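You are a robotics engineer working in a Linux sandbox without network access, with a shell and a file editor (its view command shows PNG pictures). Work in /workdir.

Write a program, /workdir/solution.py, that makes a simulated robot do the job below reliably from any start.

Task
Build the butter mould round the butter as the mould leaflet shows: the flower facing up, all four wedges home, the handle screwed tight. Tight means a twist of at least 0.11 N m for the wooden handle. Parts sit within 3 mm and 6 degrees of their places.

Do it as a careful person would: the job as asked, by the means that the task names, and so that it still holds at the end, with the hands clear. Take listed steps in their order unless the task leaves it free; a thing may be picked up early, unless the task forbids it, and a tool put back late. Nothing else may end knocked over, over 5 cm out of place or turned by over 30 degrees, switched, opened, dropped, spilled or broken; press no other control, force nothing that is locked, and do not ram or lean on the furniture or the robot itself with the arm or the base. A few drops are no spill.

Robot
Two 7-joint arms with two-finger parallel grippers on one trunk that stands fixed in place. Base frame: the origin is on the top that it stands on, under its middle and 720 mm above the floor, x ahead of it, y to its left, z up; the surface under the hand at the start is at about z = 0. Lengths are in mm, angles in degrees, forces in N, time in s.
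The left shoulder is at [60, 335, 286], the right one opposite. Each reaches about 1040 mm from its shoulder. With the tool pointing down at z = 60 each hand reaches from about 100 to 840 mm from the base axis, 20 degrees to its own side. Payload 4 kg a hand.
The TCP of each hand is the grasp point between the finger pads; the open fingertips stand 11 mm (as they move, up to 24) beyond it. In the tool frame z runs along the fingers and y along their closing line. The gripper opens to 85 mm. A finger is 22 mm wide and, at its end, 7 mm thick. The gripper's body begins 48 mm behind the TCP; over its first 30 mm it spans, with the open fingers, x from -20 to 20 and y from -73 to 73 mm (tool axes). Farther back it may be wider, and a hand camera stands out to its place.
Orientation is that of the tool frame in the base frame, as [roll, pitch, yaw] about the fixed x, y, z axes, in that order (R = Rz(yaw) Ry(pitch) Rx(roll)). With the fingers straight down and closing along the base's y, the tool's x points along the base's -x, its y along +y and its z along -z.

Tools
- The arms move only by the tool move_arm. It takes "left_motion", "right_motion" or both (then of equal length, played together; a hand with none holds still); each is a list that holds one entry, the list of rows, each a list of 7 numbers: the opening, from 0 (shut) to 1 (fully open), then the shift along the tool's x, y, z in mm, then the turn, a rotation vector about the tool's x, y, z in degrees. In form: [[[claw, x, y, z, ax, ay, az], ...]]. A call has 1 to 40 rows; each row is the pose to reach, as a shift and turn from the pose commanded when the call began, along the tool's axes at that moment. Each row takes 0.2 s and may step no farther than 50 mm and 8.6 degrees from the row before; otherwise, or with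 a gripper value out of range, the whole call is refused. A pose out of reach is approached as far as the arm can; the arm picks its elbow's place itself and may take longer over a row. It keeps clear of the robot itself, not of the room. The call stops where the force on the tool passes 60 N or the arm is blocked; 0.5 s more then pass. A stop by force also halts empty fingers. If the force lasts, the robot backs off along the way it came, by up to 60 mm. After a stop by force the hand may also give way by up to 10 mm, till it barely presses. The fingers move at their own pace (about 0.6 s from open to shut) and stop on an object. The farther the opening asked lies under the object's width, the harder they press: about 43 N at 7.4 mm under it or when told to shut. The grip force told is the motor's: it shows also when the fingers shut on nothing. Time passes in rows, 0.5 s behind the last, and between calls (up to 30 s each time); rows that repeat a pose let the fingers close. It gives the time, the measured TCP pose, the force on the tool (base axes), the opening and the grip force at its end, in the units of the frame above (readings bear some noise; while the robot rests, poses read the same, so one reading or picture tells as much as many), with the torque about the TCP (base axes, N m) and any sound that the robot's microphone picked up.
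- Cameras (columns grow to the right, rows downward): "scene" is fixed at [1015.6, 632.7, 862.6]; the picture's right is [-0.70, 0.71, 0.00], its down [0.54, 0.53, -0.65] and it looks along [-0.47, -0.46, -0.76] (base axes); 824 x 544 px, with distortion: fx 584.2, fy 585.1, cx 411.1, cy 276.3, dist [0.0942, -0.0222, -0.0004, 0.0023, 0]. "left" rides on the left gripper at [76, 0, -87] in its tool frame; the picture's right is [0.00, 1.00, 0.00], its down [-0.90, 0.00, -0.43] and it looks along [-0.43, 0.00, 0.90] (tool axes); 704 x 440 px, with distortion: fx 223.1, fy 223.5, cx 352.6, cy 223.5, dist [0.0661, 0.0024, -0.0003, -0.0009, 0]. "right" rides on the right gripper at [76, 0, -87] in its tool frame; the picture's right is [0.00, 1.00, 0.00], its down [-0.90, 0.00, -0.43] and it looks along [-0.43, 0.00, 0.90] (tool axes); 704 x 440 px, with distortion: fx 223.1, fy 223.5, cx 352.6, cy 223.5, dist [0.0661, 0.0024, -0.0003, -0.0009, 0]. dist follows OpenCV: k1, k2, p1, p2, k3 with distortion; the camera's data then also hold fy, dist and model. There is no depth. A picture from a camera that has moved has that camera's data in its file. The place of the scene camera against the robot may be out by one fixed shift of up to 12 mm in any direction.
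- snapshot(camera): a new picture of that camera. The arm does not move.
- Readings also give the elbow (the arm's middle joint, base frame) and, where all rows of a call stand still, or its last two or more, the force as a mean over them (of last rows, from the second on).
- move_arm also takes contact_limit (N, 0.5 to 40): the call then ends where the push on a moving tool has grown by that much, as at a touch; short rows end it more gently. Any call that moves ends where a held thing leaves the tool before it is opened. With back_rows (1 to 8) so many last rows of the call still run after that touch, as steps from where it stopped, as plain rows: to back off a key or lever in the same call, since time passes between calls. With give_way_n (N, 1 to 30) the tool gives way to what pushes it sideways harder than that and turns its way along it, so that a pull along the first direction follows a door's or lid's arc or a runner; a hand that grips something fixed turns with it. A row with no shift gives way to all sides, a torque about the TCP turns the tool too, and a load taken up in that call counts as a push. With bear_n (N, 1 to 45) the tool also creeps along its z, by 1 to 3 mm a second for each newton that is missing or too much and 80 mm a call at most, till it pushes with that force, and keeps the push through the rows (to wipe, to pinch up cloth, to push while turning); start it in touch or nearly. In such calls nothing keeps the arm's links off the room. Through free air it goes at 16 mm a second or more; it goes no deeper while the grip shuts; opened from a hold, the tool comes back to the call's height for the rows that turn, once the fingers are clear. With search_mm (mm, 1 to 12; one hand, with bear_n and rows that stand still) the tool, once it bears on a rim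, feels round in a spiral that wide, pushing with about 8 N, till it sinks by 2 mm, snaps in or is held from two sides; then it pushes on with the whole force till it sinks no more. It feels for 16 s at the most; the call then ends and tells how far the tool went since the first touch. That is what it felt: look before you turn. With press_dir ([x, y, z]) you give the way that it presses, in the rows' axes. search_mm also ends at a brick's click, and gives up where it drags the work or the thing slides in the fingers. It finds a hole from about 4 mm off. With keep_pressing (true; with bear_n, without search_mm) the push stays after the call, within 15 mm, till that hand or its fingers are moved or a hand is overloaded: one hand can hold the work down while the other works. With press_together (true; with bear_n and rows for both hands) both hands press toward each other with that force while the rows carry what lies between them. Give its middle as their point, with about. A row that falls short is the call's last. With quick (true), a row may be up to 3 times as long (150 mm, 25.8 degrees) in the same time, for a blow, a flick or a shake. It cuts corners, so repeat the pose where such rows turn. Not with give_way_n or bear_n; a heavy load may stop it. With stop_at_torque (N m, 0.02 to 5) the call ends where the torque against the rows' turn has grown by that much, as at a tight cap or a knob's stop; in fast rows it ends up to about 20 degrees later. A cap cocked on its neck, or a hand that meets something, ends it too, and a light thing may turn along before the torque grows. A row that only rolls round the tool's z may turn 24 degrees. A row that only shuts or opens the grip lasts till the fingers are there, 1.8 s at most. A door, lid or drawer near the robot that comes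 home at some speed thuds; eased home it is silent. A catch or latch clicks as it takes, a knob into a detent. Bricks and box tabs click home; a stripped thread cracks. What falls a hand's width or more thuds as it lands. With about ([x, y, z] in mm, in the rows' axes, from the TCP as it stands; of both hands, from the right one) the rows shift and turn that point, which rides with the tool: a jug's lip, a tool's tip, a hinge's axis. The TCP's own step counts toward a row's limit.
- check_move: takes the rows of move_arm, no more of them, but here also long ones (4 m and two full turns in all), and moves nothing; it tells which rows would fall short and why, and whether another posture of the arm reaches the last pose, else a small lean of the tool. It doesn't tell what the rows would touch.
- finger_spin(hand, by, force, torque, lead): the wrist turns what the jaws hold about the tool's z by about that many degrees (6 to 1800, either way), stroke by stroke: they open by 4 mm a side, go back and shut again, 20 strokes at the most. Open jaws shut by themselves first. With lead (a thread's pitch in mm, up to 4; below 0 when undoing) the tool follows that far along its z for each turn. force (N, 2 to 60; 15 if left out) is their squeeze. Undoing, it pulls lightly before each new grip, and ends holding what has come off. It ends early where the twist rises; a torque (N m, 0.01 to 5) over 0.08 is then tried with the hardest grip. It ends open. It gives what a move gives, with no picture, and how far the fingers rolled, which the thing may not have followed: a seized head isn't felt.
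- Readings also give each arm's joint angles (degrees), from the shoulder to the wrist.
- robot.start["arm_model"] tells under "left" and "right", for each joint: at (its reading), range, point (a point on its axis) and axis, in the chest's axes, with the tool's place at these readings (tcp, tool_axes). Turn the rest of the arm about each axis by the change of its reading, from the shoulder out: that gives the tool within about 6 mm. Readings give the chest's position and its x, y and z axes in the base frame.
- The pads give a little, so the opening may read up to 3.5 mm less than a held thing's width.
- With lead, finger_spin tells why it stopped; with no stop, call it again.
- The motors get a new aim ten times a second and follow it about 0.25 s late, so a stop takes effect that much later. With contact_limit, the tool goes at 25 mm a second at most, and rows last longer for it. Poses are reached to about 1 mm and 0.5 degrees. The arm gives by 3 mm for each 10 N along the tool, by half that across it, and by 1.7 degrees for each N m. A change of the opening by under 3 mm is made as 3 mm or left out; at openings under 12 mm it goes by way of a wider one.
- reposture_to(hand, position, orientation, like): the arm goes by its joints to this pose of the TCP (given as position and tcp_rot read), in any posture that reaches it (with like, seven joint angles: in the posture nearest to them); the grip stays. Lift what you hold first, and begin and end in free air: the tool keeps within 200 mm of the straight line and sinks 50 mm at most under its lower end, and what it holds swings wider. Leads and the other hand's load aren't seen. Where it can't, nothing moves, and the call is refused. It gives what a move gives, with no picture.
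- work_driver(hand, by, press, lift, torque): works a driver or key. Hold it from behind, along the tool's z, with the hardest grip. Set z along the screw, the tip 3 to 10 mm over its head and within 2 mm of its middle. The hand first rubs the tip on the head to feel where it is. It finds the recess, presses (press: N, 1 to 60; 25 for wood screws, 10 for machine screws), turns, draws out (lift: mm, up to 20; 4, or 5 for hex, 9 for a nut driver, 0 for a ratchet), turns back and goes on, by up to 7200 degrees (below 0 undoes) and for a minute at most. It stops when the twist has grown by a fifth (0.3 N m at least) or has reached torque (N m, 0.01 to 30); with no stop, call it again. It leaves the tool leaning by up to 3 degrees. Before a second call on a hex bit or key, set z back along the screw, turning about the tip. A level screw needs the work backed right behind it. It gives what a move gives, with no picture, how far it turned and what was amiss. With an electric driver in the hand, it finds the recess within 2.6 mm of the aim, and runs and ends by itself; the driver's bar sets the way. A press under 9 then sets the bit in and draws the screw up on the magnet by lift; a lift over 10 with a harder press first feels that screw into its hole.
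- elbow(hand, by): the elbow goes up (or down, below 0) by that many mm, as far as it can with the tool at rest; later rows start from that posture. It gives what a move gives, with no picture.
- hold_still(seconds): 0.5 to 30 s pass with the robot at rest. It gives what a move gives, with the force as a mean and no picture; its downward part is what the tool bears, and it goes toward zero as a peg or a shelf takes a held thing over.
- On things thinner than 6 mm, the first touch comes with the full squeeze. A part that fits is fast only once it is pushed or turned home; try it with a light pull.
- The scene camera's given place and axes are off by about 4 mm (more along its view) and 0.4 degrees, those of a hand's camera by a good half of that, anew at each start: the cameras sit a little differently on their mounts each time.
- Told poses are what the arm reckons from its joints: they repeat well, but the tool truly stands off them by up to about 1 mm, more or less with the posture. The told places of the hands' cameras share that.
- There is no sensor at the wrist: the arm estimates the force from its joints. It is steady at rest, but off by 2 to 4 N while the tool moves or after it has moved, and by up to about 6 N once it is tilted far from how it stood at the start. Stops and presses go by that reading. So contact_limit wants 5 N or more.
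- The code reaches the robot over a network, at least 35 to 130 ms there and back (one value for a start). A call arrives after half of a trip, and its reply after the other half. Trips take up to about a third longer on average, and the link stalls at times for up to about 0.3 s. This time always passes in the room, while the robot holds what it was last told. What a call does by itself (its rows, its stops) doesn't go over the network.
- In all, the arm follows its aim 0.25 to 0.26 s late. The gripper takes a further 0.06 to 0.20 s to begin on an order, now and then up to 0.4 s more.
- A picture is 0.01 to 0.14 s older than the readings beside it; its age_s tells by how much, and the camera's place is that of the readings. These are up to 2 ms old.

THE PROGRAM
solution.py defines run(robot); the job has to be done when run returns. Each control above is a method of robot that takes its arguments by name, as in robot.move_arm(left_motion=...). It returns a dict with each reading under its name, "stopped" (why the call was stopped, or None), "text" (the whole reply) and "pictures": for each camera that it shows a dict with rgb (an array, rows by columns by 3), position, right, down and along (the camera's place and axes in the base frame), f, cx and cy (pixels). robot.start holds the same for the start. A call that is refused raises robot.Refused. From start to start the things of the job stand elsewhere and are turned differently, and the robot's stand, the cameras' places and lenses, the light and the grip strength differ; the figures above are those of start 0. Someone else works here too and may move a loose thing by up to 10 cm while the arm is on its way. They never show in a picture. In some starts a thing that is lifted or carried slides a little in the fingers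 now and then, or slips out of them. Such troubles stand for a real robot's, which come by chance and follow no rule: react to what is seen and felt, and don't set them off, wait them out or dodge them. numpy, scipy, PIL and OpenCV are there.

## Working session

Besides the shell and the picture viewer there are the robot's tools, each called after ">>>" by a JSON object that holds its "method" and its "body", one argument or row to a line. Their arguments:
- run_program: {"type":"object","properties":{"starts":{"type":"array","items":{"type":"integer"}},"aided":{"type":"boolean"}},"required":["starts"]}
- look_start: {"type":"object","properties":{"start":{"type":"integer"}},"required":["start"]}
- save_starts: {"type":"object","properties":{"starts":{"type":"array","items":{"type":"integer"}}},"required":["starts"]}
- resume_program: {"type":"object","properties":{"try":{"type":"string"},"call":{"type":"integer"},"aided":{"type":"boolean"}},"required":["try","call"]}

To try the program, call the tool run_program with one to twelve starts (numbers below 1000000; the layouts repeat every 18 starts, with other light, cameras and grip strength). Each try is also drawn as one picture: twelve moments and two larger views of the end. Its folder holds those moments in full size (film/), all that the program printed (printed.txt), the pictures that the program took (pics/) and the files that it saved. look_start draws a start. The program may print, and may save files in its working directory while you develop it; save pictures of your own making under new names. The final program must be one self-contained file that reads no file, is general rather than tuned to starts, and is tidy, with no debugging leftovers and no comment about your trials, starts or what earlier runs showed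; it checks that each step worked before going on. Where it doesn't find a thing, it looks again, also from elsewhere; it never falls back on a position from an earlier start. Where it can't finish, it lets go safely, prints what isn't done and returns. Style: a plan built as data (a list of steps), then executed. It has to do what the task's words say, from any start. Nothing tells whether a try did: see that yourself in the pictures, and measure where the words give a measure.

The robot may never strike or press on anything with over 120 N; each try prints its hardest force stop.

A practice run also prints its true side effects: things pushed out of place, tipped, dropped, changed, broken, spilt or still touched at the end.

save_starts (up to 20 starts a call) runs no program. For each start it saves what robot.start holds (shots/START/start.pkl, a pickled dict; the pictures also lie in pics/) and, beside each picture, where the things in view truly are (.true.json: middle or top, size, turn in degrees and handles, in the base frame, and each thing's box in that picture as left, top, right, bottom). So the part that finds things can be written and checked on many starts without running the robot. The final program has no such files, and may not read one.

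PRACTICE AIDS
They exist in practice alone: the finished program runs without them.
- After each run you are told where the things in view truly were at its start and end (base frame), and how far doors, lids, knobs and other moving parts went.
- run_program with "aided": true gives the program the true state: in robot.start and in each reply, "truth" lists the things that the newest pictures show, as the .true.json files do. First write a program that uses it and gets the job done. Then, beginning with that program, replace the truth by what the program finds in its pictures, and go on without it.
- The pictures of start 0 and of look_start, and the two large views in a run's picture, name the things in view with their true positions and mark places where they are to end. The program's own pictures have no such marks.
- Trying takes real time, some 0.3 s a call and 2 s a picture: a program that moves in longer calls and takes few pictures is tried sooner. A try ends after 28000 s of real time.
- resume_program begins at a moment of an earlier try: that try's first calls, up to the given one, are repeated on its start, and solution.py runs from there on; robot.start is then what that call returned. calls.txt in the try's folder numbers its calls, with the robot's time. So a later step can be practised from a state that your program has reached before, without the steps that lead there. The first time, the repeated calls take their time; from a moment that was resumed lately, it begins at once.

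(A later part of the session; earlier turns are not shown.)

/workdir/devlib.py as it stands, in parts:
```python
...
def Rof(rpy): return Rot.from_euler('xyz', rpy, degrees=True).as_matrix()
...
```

```bash
cd /workdir; cat > mont.py <<'EOF'
import cv2,numpy as np,sys
def mont(files,out,cols=2,rot=False,scale=1):
    ims=[cv2.imread(f) for f in files]
    if rot: ims=[cv2.rotate(i,cv2.ROTATE_180) for i in ims]
    if scale!=1: ims=[cv2.resize(i,None,fx=scale,fy=scale,interpolation=cv2.INTER_CUBIC if scale>1 else cv2.INTER_AREA) for i in ims]
    H=max(i.shape[0] for i in ims);W=max(i.shape[1] for i in ims)
    ims=[cv2.copyMakeBorder(i,0,H-i.shape[0],0,W-i.shape[1],0) for i in ims]
    for i,f in zip(ims,files): cv2.putText(i,f.split('/')[-1],(4,16),0,0.5,(255,255,255),1)
    while len(ims)%cols: ims.append(np.zeros_like(ims[0]))
    cv2.imwrite(out,np.vstack([np.hstack(ims[j:j+cols]) for j in range(0,len(ims),cols)]))
if __name__=='__main__':
    a=sys.argv[1:]; rot='-r' in a; a=[x for x in a if x!='-r']
    cols=2; sc=1
    for x in list(a):
        if x.startswith('-c'): cols=int(x[2:]); a.remove(x)
        if x.startswith('-s'): sc=float(x[2:]); a.remove(x)
    mont(a[1:],a[0],cols,rot,sc)
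EOF
R=runs/003_start0; head -40 $R/printed.txt; python3 mont.py -r v/a.png $R/l?.png; python3 mont.py v/b.png $R/w[0-4].png $R/w8.png;  python3 mont.py -r v/c.png $R/w[5-7].png $R/k[345].png; python3 mont.py v/d.png $R/b?.png $R/k[012].png
```

```text
GO right [500 -70 250] -> [499.8, -71.2, 250.3] [179.9, 0.0, 180.0] [67.5, 45.9, 76.3, 78.7, -44.4, 88.3, -175.2] None
GO right [500 -60 120] -> [499.7, -59.5, 120.1] [-179.7, 0.0, 163.9] [70.6, 74.4, 97.8, 88.9, -74.1, 97.8, -175.5] None
GO right [570 -85 110] -> [570.2, -83.9, 109.7] [179.9, -0.2, 164.1] [59.4, 79.9, 101.5, 77.9, -82.4, 103.4, -175.5] None
GO right [420 -45 130] -> [420.3, -45.5, 129.3] [-179.9, 20.1, 164.1] [94.4, 85.6, 114.9, 112.1, -77.6, 91.1, -174.9] None
GO right [500 -70 200] -> [422.1, -42.4, 135.4] [178.7, 19.9, 161.6] [88.5, 95.0, 127.4, 111.3, -83.5, 106.9, -175.4] None
GO right [455 -50 110] -> [417.8, -37.6, 159.0] [177.3, 19.7, 160.8] [86.1, 95.7, 134.1, 110.3, -84.0, 113.8, -175.3] stopped in row 2 (right hand): the arm was blocked (forearm on something outside); the commanded pose is now the measured one
GO right [500 -70 200] -> [417.9, -37.7, 158.9] [177.3, 19.7, 160.8] [86.0, 95.7, 134.1, 110.3, -84.0, 113.8, -175.3] None
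GO right [620 -98 110] -> [418.0, -37.6, 158.9] [177.3, 19.7, 160.8] [86.0, 95.7, 134.1, 110.3, -84.0, 113.8, -175.3] None
GO right [ 635 -102   40] -> [417.9, -37.6, 158.9] [177.3, 19.7, 160.8] [86.0, 95.7, 134.1, 110.3, -84.0, 113.8, -175.3] None
GO right [620 -98 110] -> [417.9, -37.6, 158.9] [177.3, 19.7, 160.8] [86.0, 95.7, 134.1, 110.3, -84.0, 113.8, -175.3] None
GO right [500 -70 200] -> [418.0, -37.7, 158.9] [177.3, 19.7, 160.8] [86.0, 95.7, 134.1, 110.3, -84.0, 113.8, -175.3] None
GO right [440 -47 110] -> [417.9, -37.6, 158.9] [177.3, 19.7, 160.8] [86.0, 95.7, 134.1, 110.3, -84.0, 113.8, -175.3] None
GO right [500 -70 200] -> [417.0, -36.4, 161.2] [177.1, 19.7, 160.6] [84.4, 97.4, 137.2, 110.1, -85.2, 117.4, -175.4] None
GO right [420 -60 200] -> [416.9, -36.8, 161.0] [177.3, 19.6, 160.5] [84.3, 97.3, 137.2, 110.0, -85.1, 117.4, -175.5] None
GO right [385 -70  50] -> [416.9, -36.8, 161.0] [177.3, 19.6, 160.5] [84.3, 97.3, 137.2, 110.0, -85.1, 117.4, -175.5] None
GO right [385 -90 200] -> [416.9, -36.7, 161.0] [177.3, 19.6, 160.5] [84.3, 97.3, 137.2, 110.0, -85.1, 117.4, -175.5] None
GO right [ 500 -335  275] -> [500.5, -334.8, 273.5] [-179.8, 0.1, 129.9] [44.3, 59.7, 110.6, 90.1, -57.7, 107.4, -173.5] None
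GO left [540 200 275] -> [540.4, 201.2, 275.0] [180.0, 0.0, -179.9] [42.7, 31.9, 47.9, 78.0, -23.4, 80.2, -175.3] None
GO left [540 200 130] -> [539.5, 198.4, 130.3] [179.9, 0.0, 180.0] [43.2, 41.9, 46.8, 92.3, -33.7, 60.8, -166.8] None
GO left [520 200 200] -> [520.1, 199.9, 200.3] [179.9, 0.3, 89.9] [32.6, 29.4, 26.3, 90.3, -14.4, 63.5, -92.7] None
GO left [500 200  80] -> [499.9, 200.9, 79.7] [-179.9, 0.0, 90.1] [31.2, 37.6, 22.5, 102.4, -19.7, 44.0, -88.6] None
GO left [500 230  60] -> [499.9, 229.8, 60.2] [-179.9, 0.0, 90.0] [26.8, 38.9, 21.2, 104.8, -20.7, 40.2, -83.8] None
GO left [520 200 200] -> [519.9, 199.2, 200.3] [-180.0, -0.1, 90.0] [32.9, 29.5, 26.5, 90.1, -14.1, 63.7, -93.2] None
GO left [620 440 200] -> [620.5, 440.4, 200.4] [180.0, -0.2, -179.8] [11.0, 45.7, 46.8, 68.5, -32.0, 78.6, -147.5] None
GO left [620 420 110] -> [620.2, 419.7, 109.7] [180.0, 0.4, -180.0] [13.2, 50.4, 43.8, 77.8, -36.0, 65.6, -145.2] None
GO left [530 540  90] -> [530.4, 540.5, 91.0] [-179.8, -0.1, 179.8] [0.6, 46.6, 42.9, 90.3, -35.9, 57.8, -126.6] None
GO left [600 440 200] -> [599.6, 439.8, 198.6] [-180.0, -0.6, 89.9] [1.7, 38.4, 23.9, 74.0, -14.9, 70.4, -67.4] None
GO left [610 470 110] -> [611.2, 469.4, 109.9] [-179.7, 0.2, 90.0] [-2.8, 46.5, 21.8, 75.9, -18.1, 61.3, -62.7] None
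GO left [600 440 200] -> [598.6, 440.2, 200.4] [180.0, -0.2, -0.2] [-11.6, 37.3, 0.2, 73.3, -0.2, 69.2, 12.0] None
GO left [610 420 110] -> [610.5, 420.0, 110.2] [179.9, 19.9, 0.1] [-7.3, 59.6, 2.0, 48.4, 1.0, 91.7, 8.3] None
GO left [645 420  60] -> [640.7, 419.8, 72.0] [-179.7, 27.8, 0.3] [-6.9, 81.5, 3.4, 8.8, 0.7, 117.2, 8.1] None
GO left [645 345  80] -> [640.2, 392.4, 73.5] [180.0, 28.6, 0.2] [-4.9, 81.7, 2.8, 8.4, 0.0, 118.3, 5.8] None
GO left [600 440 200] -> [600.0, 439.3, 194.8] [179.7, 0.3, 0.0] [-11.7, 38.1, 0.1, 72.9, -0.3, 69.4, 11.9] None
GO left [345 165 250] -> [343.8, 165.5, 249.3] [-179.7, 40.1, -0.2] [15.3, 34.1, -5.8, 84.4, -10.0, 99.6, -19.2] None
GO left [290 165 220] -> [290.1, 165.4, 220.7] [179.9, 49.9, 0.0] [14.9, 37.4, -6.8, 92.7, -12.8, 97.2, -18.2] None
GO left [345 165 250] -> [345.6, 165.3, 250.2] [-179.9, 39.7, 0.3] [15.1, 33.9, -5.7, 84.3, -10.3, 99.4, -19.5] None
GO left [345 265 250] -> [344.4, 263.5, 249.3] [179.8, 40.1, -0.2] [5.4, 31.2, -3.4, 89.4, -4.1, 99.1, -8.0] None
GO left [290 265 220] -> [289.5, 265.2, 220.2] [180.0, 50.3, 0.1] [5.3, 35.1, -3.7, 97.6, -5.1, 97.2, -7.6] None
GO left [345 265 250] -> [344.2, 265.7, 249.8] [-179.9, 39.9, 0.1] [5.4, 31.0, -3.2, 89.5, -4.0, 99.0, -8.0] None
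GO left [385  70 180] -> [384.7, 69.8, 179.6] [-179.8, 39.9, 0.1] [23.0, 47.8, -6.5, 71.5, -13.3, 96.5, -26.3] None
```

View /workdir/v/a.png

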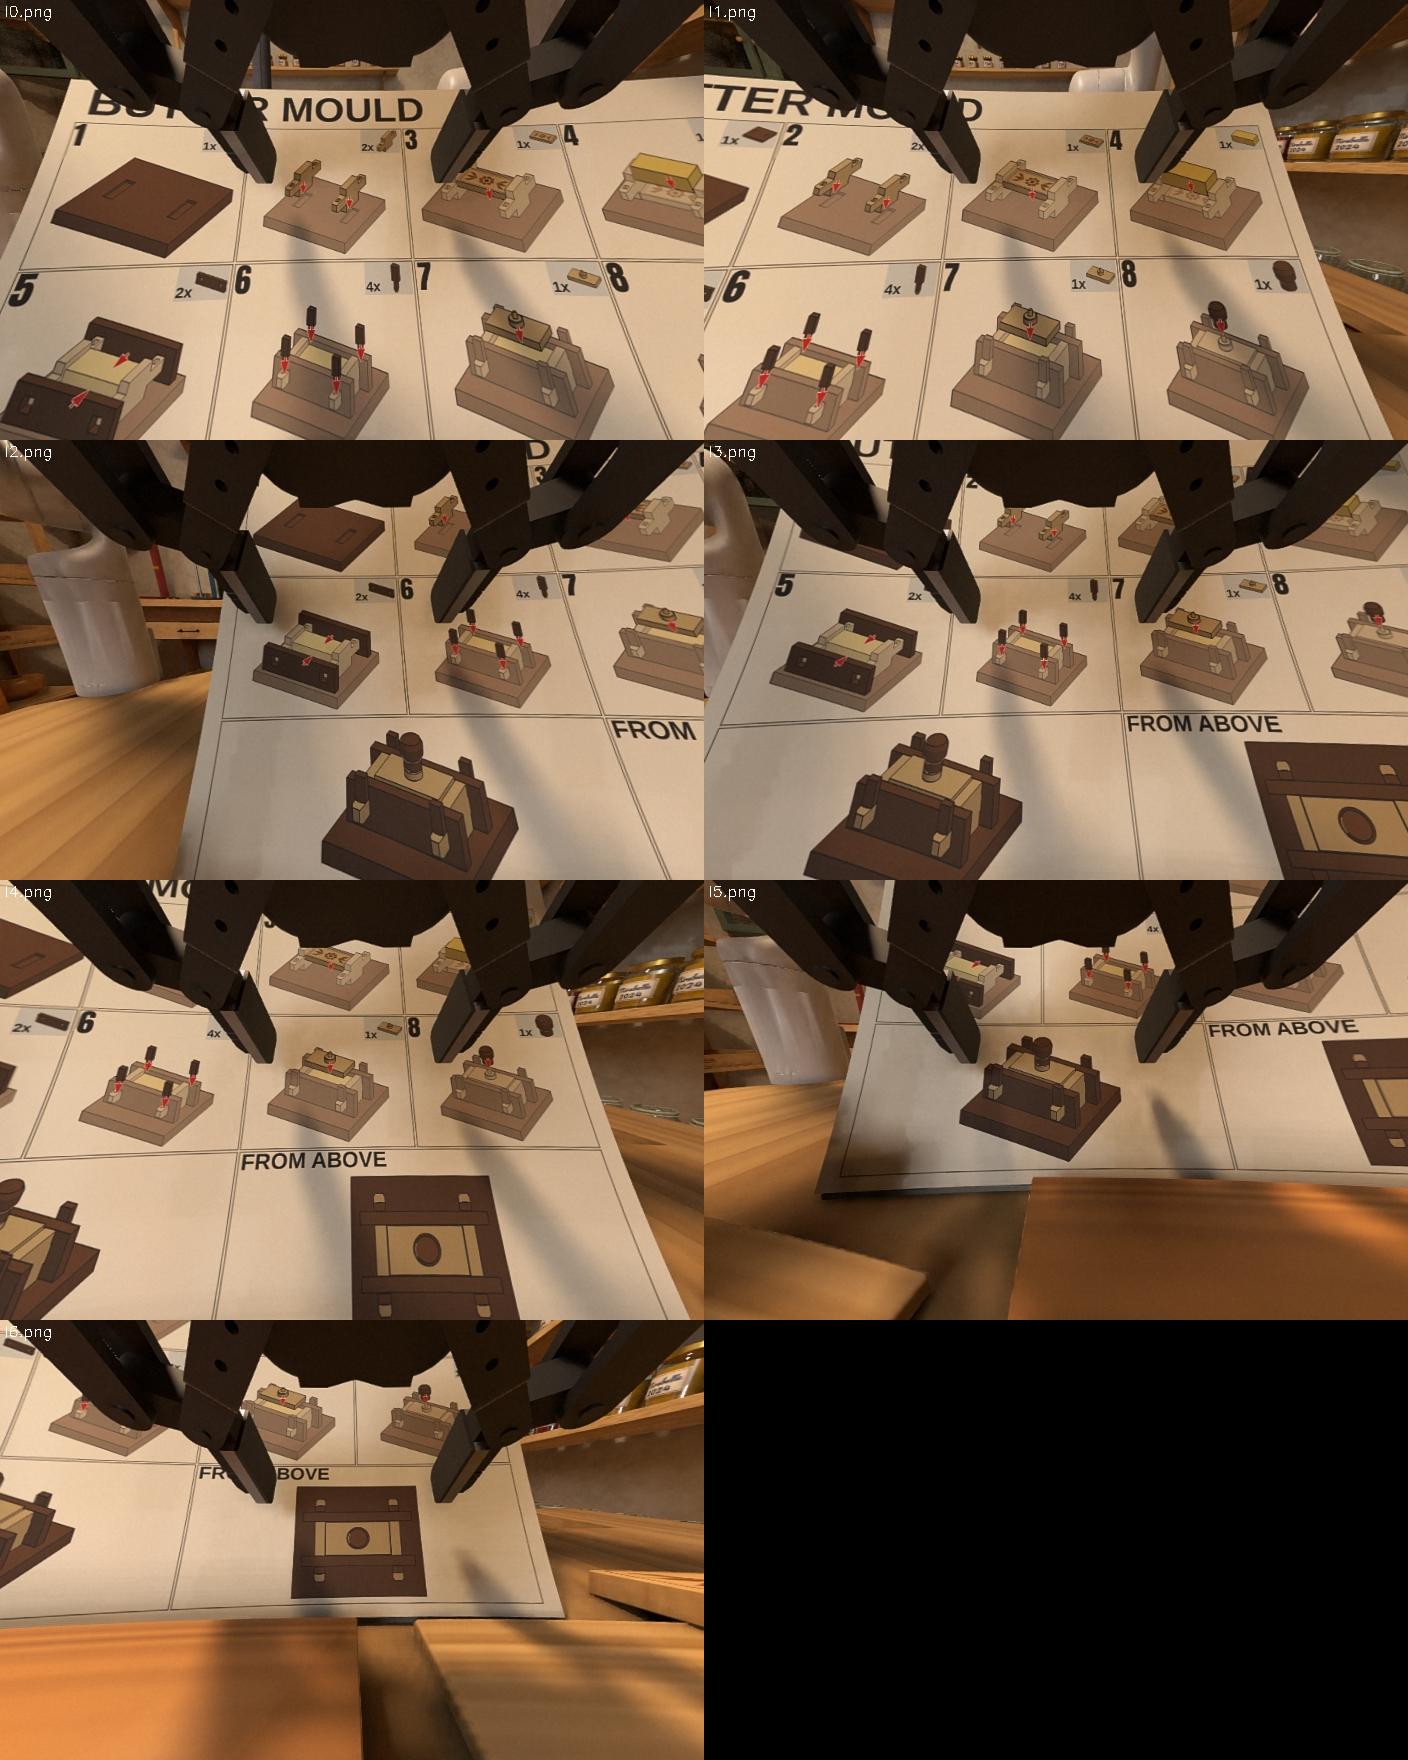

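View /workdir/v/b.png

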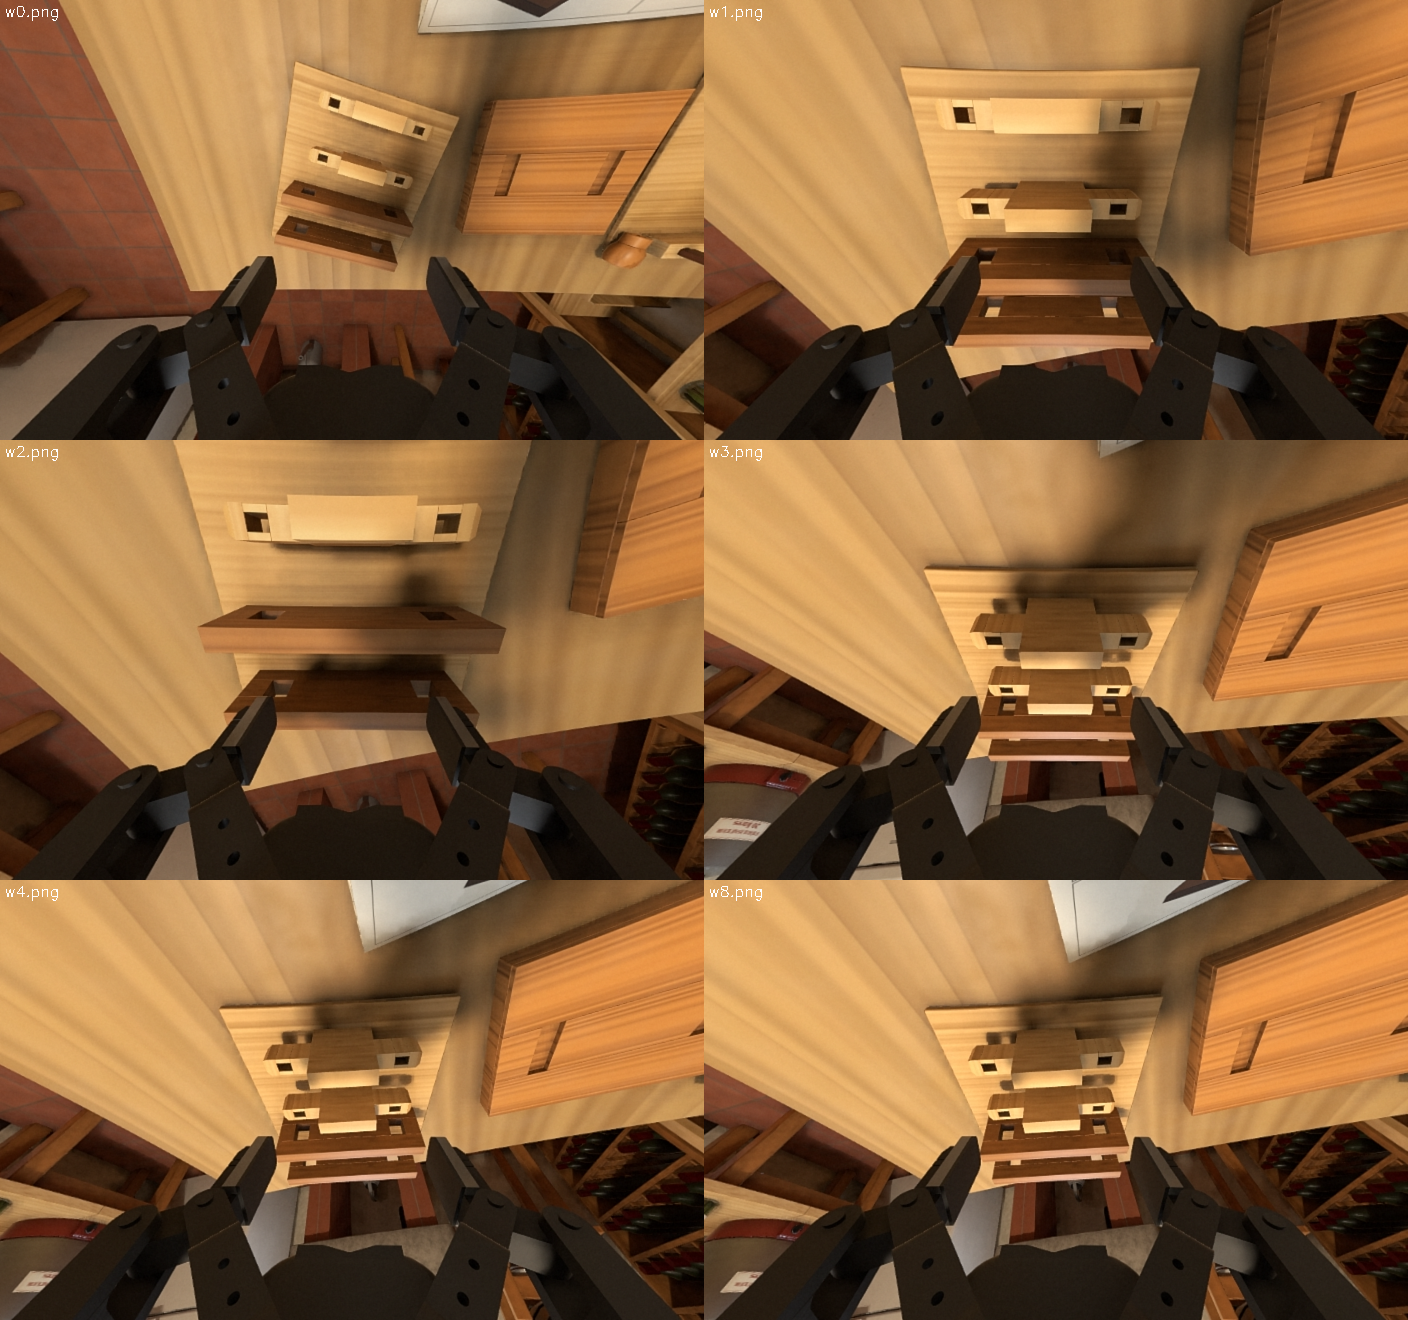

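View /workdir/v/c.png

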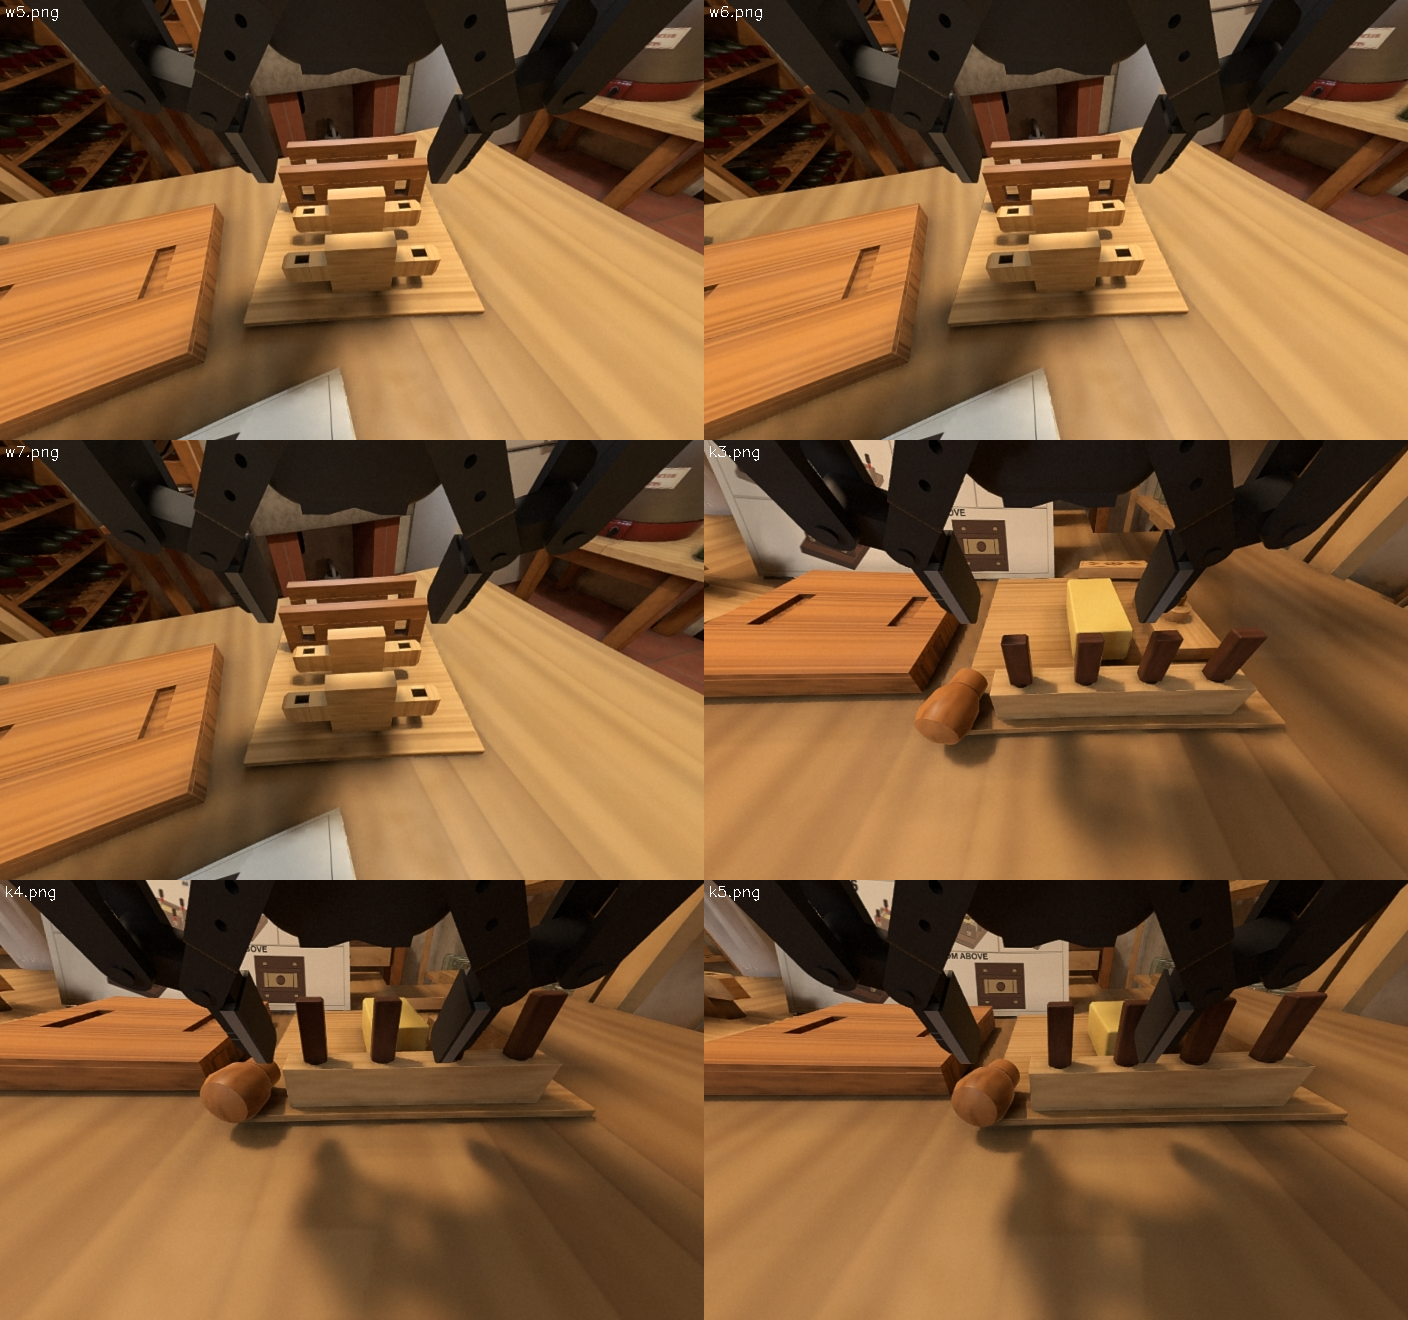

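View /workdir/v/d.png

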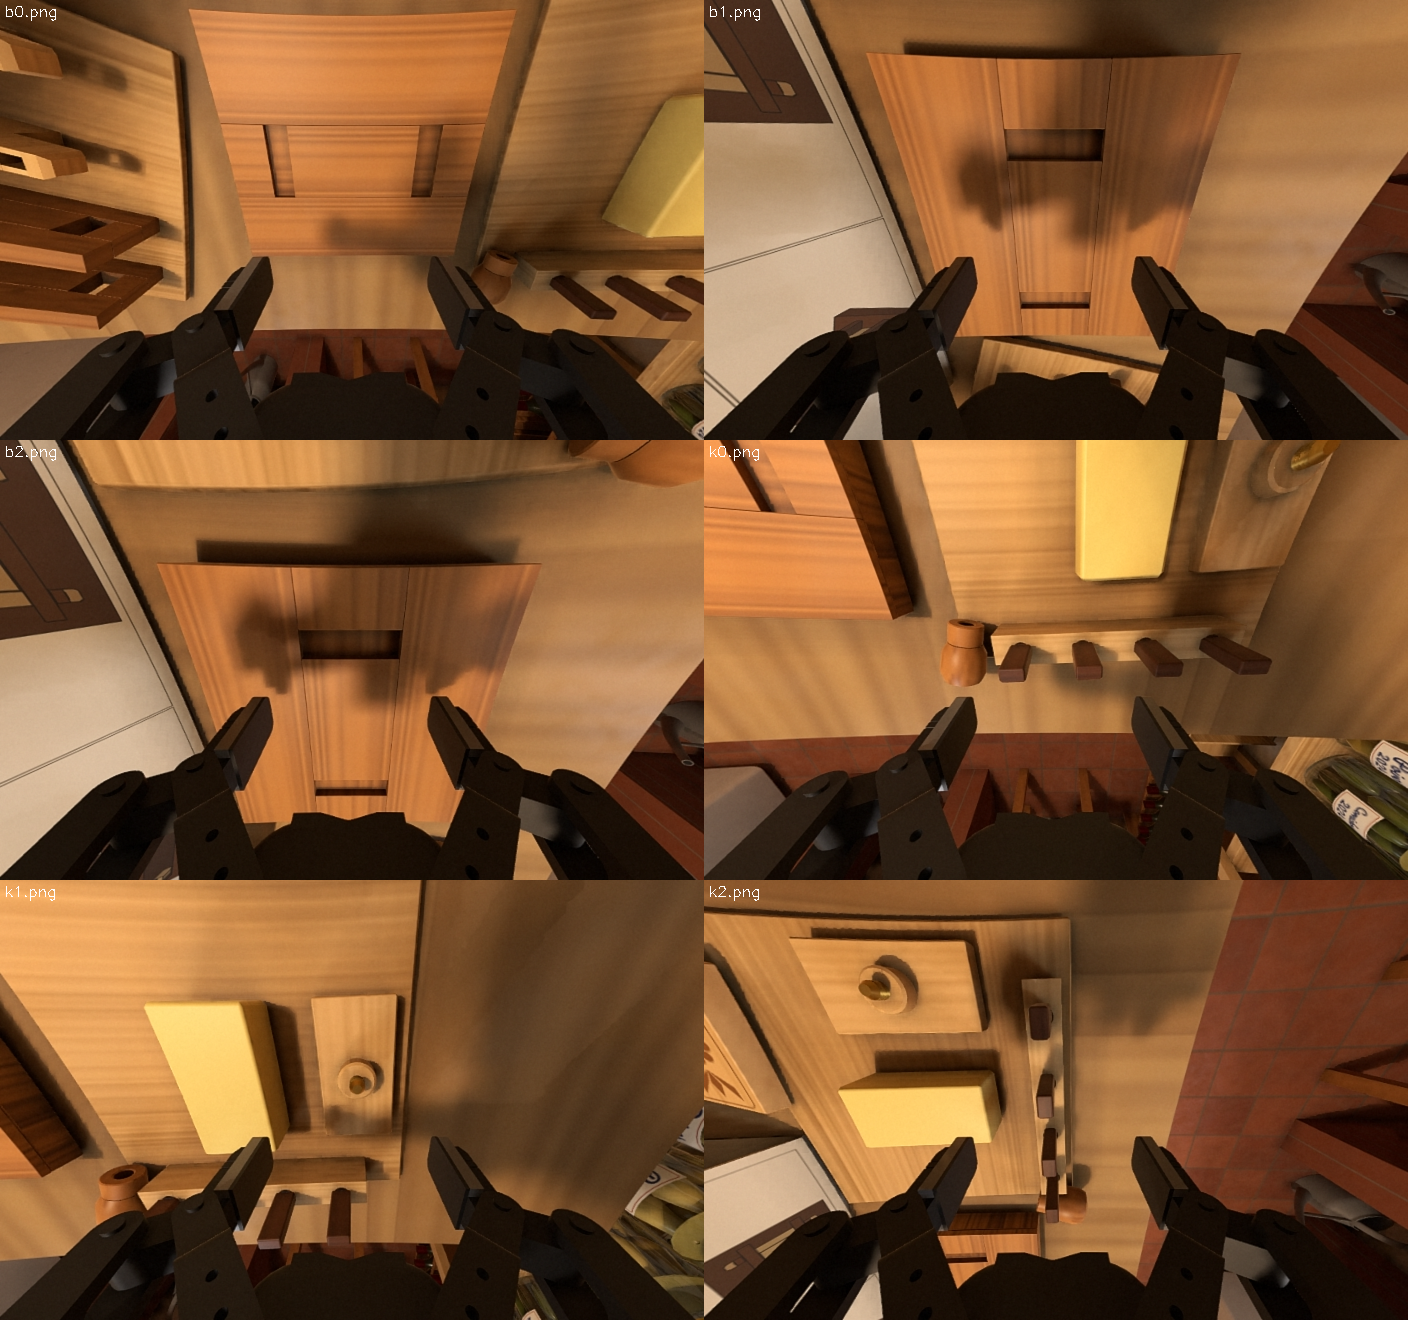

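```bash
cd /workdir; python3 -c "
import pickle,numpy as np
from devlib import Rof
np.set_printoptions(precision=3,suppress=True,linewidth=200)
for i in range(18):
    d=pickle.load(open(f'shots/{i}/start.pkl','rb'))
    p=d['pictures']['left'];R=Rof(d['left_tcp_rot']);t=np.array(d['left_position'])
    s=d['pictures']['scene']
    print(i,R.T@(p['position']-t),R.T@p['along'],p['rgb'].shape[:2],p['f'],p['dist'][:2],'|',s['rgb'].shape[:2],s['f'],'|',d['left_position'],d['left_tcp_rot'][2],d['left_joint angles'],d['right_position'],d['chest position'])
"
python3 - <<'EOF'
import cv2,numpy as np
R='/workdir/runs/003_start0/'
def crop(n,x0,y0,x1,y1,s,rot=False):
    i=cv2.imread(R+n+'.png')
    if rot:i=cv2.rotate(i,cv2.ROTATE_180)
    return cv2.resize(i[y0:y1,x0:x1],None,fx=s,fy=s,interpolation=cv2.INTER_CUBIC)
a=crop('w2',190,40,520,230,4); b=crop('w7',260,130,480,310,3,True); c=crop('l0',250,255,470,435,3,True)
cv2.imwrite('/workdir/v/a.png',np.vstack([a,np.hstack([b,c])]))
EOF
```

```text
0 [ 75.4     0.351 -86.3  ] [-0.429 -0.001  0.903] (440, 704) 223.1 [0.066 0.002] | (544, 824) 584.2 | [464.9, 478.3, 275.2] 180.0 [1.0, 19.4, 29.4, 90.9, -9.8, 72.2, -150.0] [498.5, -334.8, 275.0] [0.0, -0.2, 285.8]
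1 [ 75.949   0.2   -86.333] [-0.429 -0.001  0.903] (440, 704) 223.1 [0.066 0.002] | (544, 824) 718.3 | [408.4, 415.8, 343.7] -180.0 [39.0, 9.5, 63.2, 94.2, -8.5, 81.6, -154.9] [498.5, -334.9, 244.5] [0.2, 0.1, 285.7]
2 [ 75.65    0.218 -86.232] [-0.431 -0.     0.902] (440, 704) 223.1 [0.066 0.002] | (544, 824) 617.0 | [414.5, 469.6, 310.4] 179.9 [25.0, 14.7, 59.9, 95.7, -13.0, 77.0, -143.0] [374.1, -33.2, 301.0] [-0.0, -0.1, 285.6]
3 [ 75.9    -0.132 -86.2  ] [-0.429 -0.001  0.903] (440, 704) 223.1 [0.066 0.002] | (544, 824) 583.3 | [442.5, 455.5, 327.6] 179.9 [7.8, 13.7, 33.9, 88.8, -7.7, 79.8, -153.2] [376.2, 4.2, 269.8] [-0.1, -0.0, 285.9]
4 [ 75.95    0.5   -86.233] [-0.43   0.     0.903] (440, 704) 223.1 [0.066 0.002] | (544, 824) 586.9 | [453.4, 433.5, 278.6] -180.0 [24.3, 19.6, 53.8, 95.5, -16.5, 73.2, -147.4] [499.0, -335.7, 244.4] [-0.2, -0.2, 285.8]
5 [ 75.499  -0.632 -86.4  ] [-0.431  0.     0.902] (440, 704) 223.1 [0.066 0.002] | (544, 824) 586.2 | [517.7, 542.2, 247.7] 179.9 [0.1, 33.0, 42.9, 79.8, -22.5, 75.8, -136.4] [376.0, 1.0, 291.4] [-0.0, 0.0, 285.7]
6 [ 76.8  -0.2 -86.1] [-0.431  0.001  0.902] (440, 704) 223.1 [0.066 0.002] | (544, 824) 473.2 | [430.2, 456.3, 308.6] 180.0 [9.6, 12.9, 36.2, 93.7, -7.8, 76.0, -152.2] [499.0, -335.5, 244.1] [-0.2, -0.0, 285.9]
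7 [ 75.5    -0.132 -86.3  ] [-0.433  0.001  0.901] (440, 704) 223.1 [0.066 0.002] | (544, 824) 718.3 | [493.1, 511.6, 252.6] 179.9 [2.0, 27.0, 38.4, 86.5, -17.2, 72.4, -141.4] [498.0, -335.4, 252.7] [-0.0, -0.1, 285.8]
8 [ 75.7    -0.182 -86.   ] [-0.43   0.001  0.903] (440, 704) 223.1 [0.066 0.002] | (544, 824) 672.8 | [416.7, 348.8, 349.5] 179.9 [58.1, 12.2, 75.8, 93.6, -11.9, 83.5, -161.2] [499.1, -334.5, 244.1] [-0.1, 0.2, 285.9]
9 [ 75.9   0.  -86.5] [-0.431 -0.001  0.902] (440, 704) 223.1 [0.066 0.002] | (544, 824) 645.5 | [423.5, 462.5, 331.5] -180.0 [-2.0, 10.7, 22.4, 90.6, -4.1, 79.5, -155.1] [376.1, -2.1, 274.6] [-0.1, -0.2, 285.8]
10 [ 75.9  -0.1 -86.5] [-0.43  -0.001  0.903] (440, 704) 223.1 [0.066 0.002] | (544, 824) 690.1 | [481.1, 556.7, 262.7] -180.0 [-7.4, 26.9, 33.0, 83.3, -14.8, 74.2, -138.4] [498.9, -335.6, 244.2] [0.1, -0.1, 285.7]
11 [ 75.349   0.349 -86.332] [-0.429 -0.001  0.903] (440, 704) 223.1 [0.066 0.002] | (544, 824) 718.3 | [477.7, 405.6, 271.7] -180.0 [29.6, 24.2, 58.5, 93.3, -21.4, 74.5, -147.6] [498.9, -335.5, 244.1] [-0.1, -0.2, 285.9]
12 [ 75.8  -0.3 -86.6] [-0.43   0.002  0.903] (440, 704) 223.1 [0.066 0.002] | (544, 824) 632.4 | [410.2, 474.4, 271.7] 180.0 [1.1, 12.3, 29.1, 100.6, -6.4, 68.7, -150.2] [499.3, -335.6, 244.7] [-0.2, -0.1, 285.7]
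13 [ 75.85    0.267 -86.433] [-0.43   0.001  0.903] (440, 704) 223.1 [0.066 0.002] | (544, 824) 553.9 | [529.3, 445.7, 274.4] 179.9 [18.9, 32.1, 55.8, 81.3, -26.5, 80.2, -142.8] [375.9, 19.8, 287.9] [0.0, -0.0, 285.7]
14 [ 75.601  -0.212 -86.337] [-0.429  0.001  0.903] (440, 704) 223.1 [0.066 0.002] | (544, 824) 612.8 | [529.7, 502.5, 264.0] 179.8 [4.1, 31.4, 41.3, 78.5, -20.4, 77.7, -142.5] [375.7, -9.1, 289.9] [-0.1, 0.0, 285.8]
15 [ 76.    0.3 -86. ] [-0.43  -0.001  0.902] (440, 704) 223.1 [0.066 0.002] | (544, 824) 654.0 | [499.9, 454.2, 265.6] 180.0 [7.4, 24.1, 34.8, 87.3, -14.1, 73.0, -150.8] [498.8, -335.1, 244.2] [-0.1, -0.0, 285.8]
16 [ 75.9    -0.018 -86.   ] [-0.43   0.001  0.903] (440, 704) 223.1 [0.066 0.002] | (544, 824) 559.2 | [412.2, 409.9, 350.6] -179.9 [5.2, 6.6, 20.9, 91.8, -2.5, 82.1, -164.2] [376.2, -6.0, 306.2] [-0.1, 0.0, 285.9]
17 [ 75.949  -0.1   -86.433] [-0.431 -0.001  0.903] (440, 704) 223.1 [0.066 0.002] | (544, 824) 696.8 | [532.3, 437.7, 289.4] 180.0 [17.4, 30.2, 51.1, 79.0, -23.4, 81.6, -146.8] [499.5, -336.1, 244.3] [-0.1, -0.0, 285.8]
```

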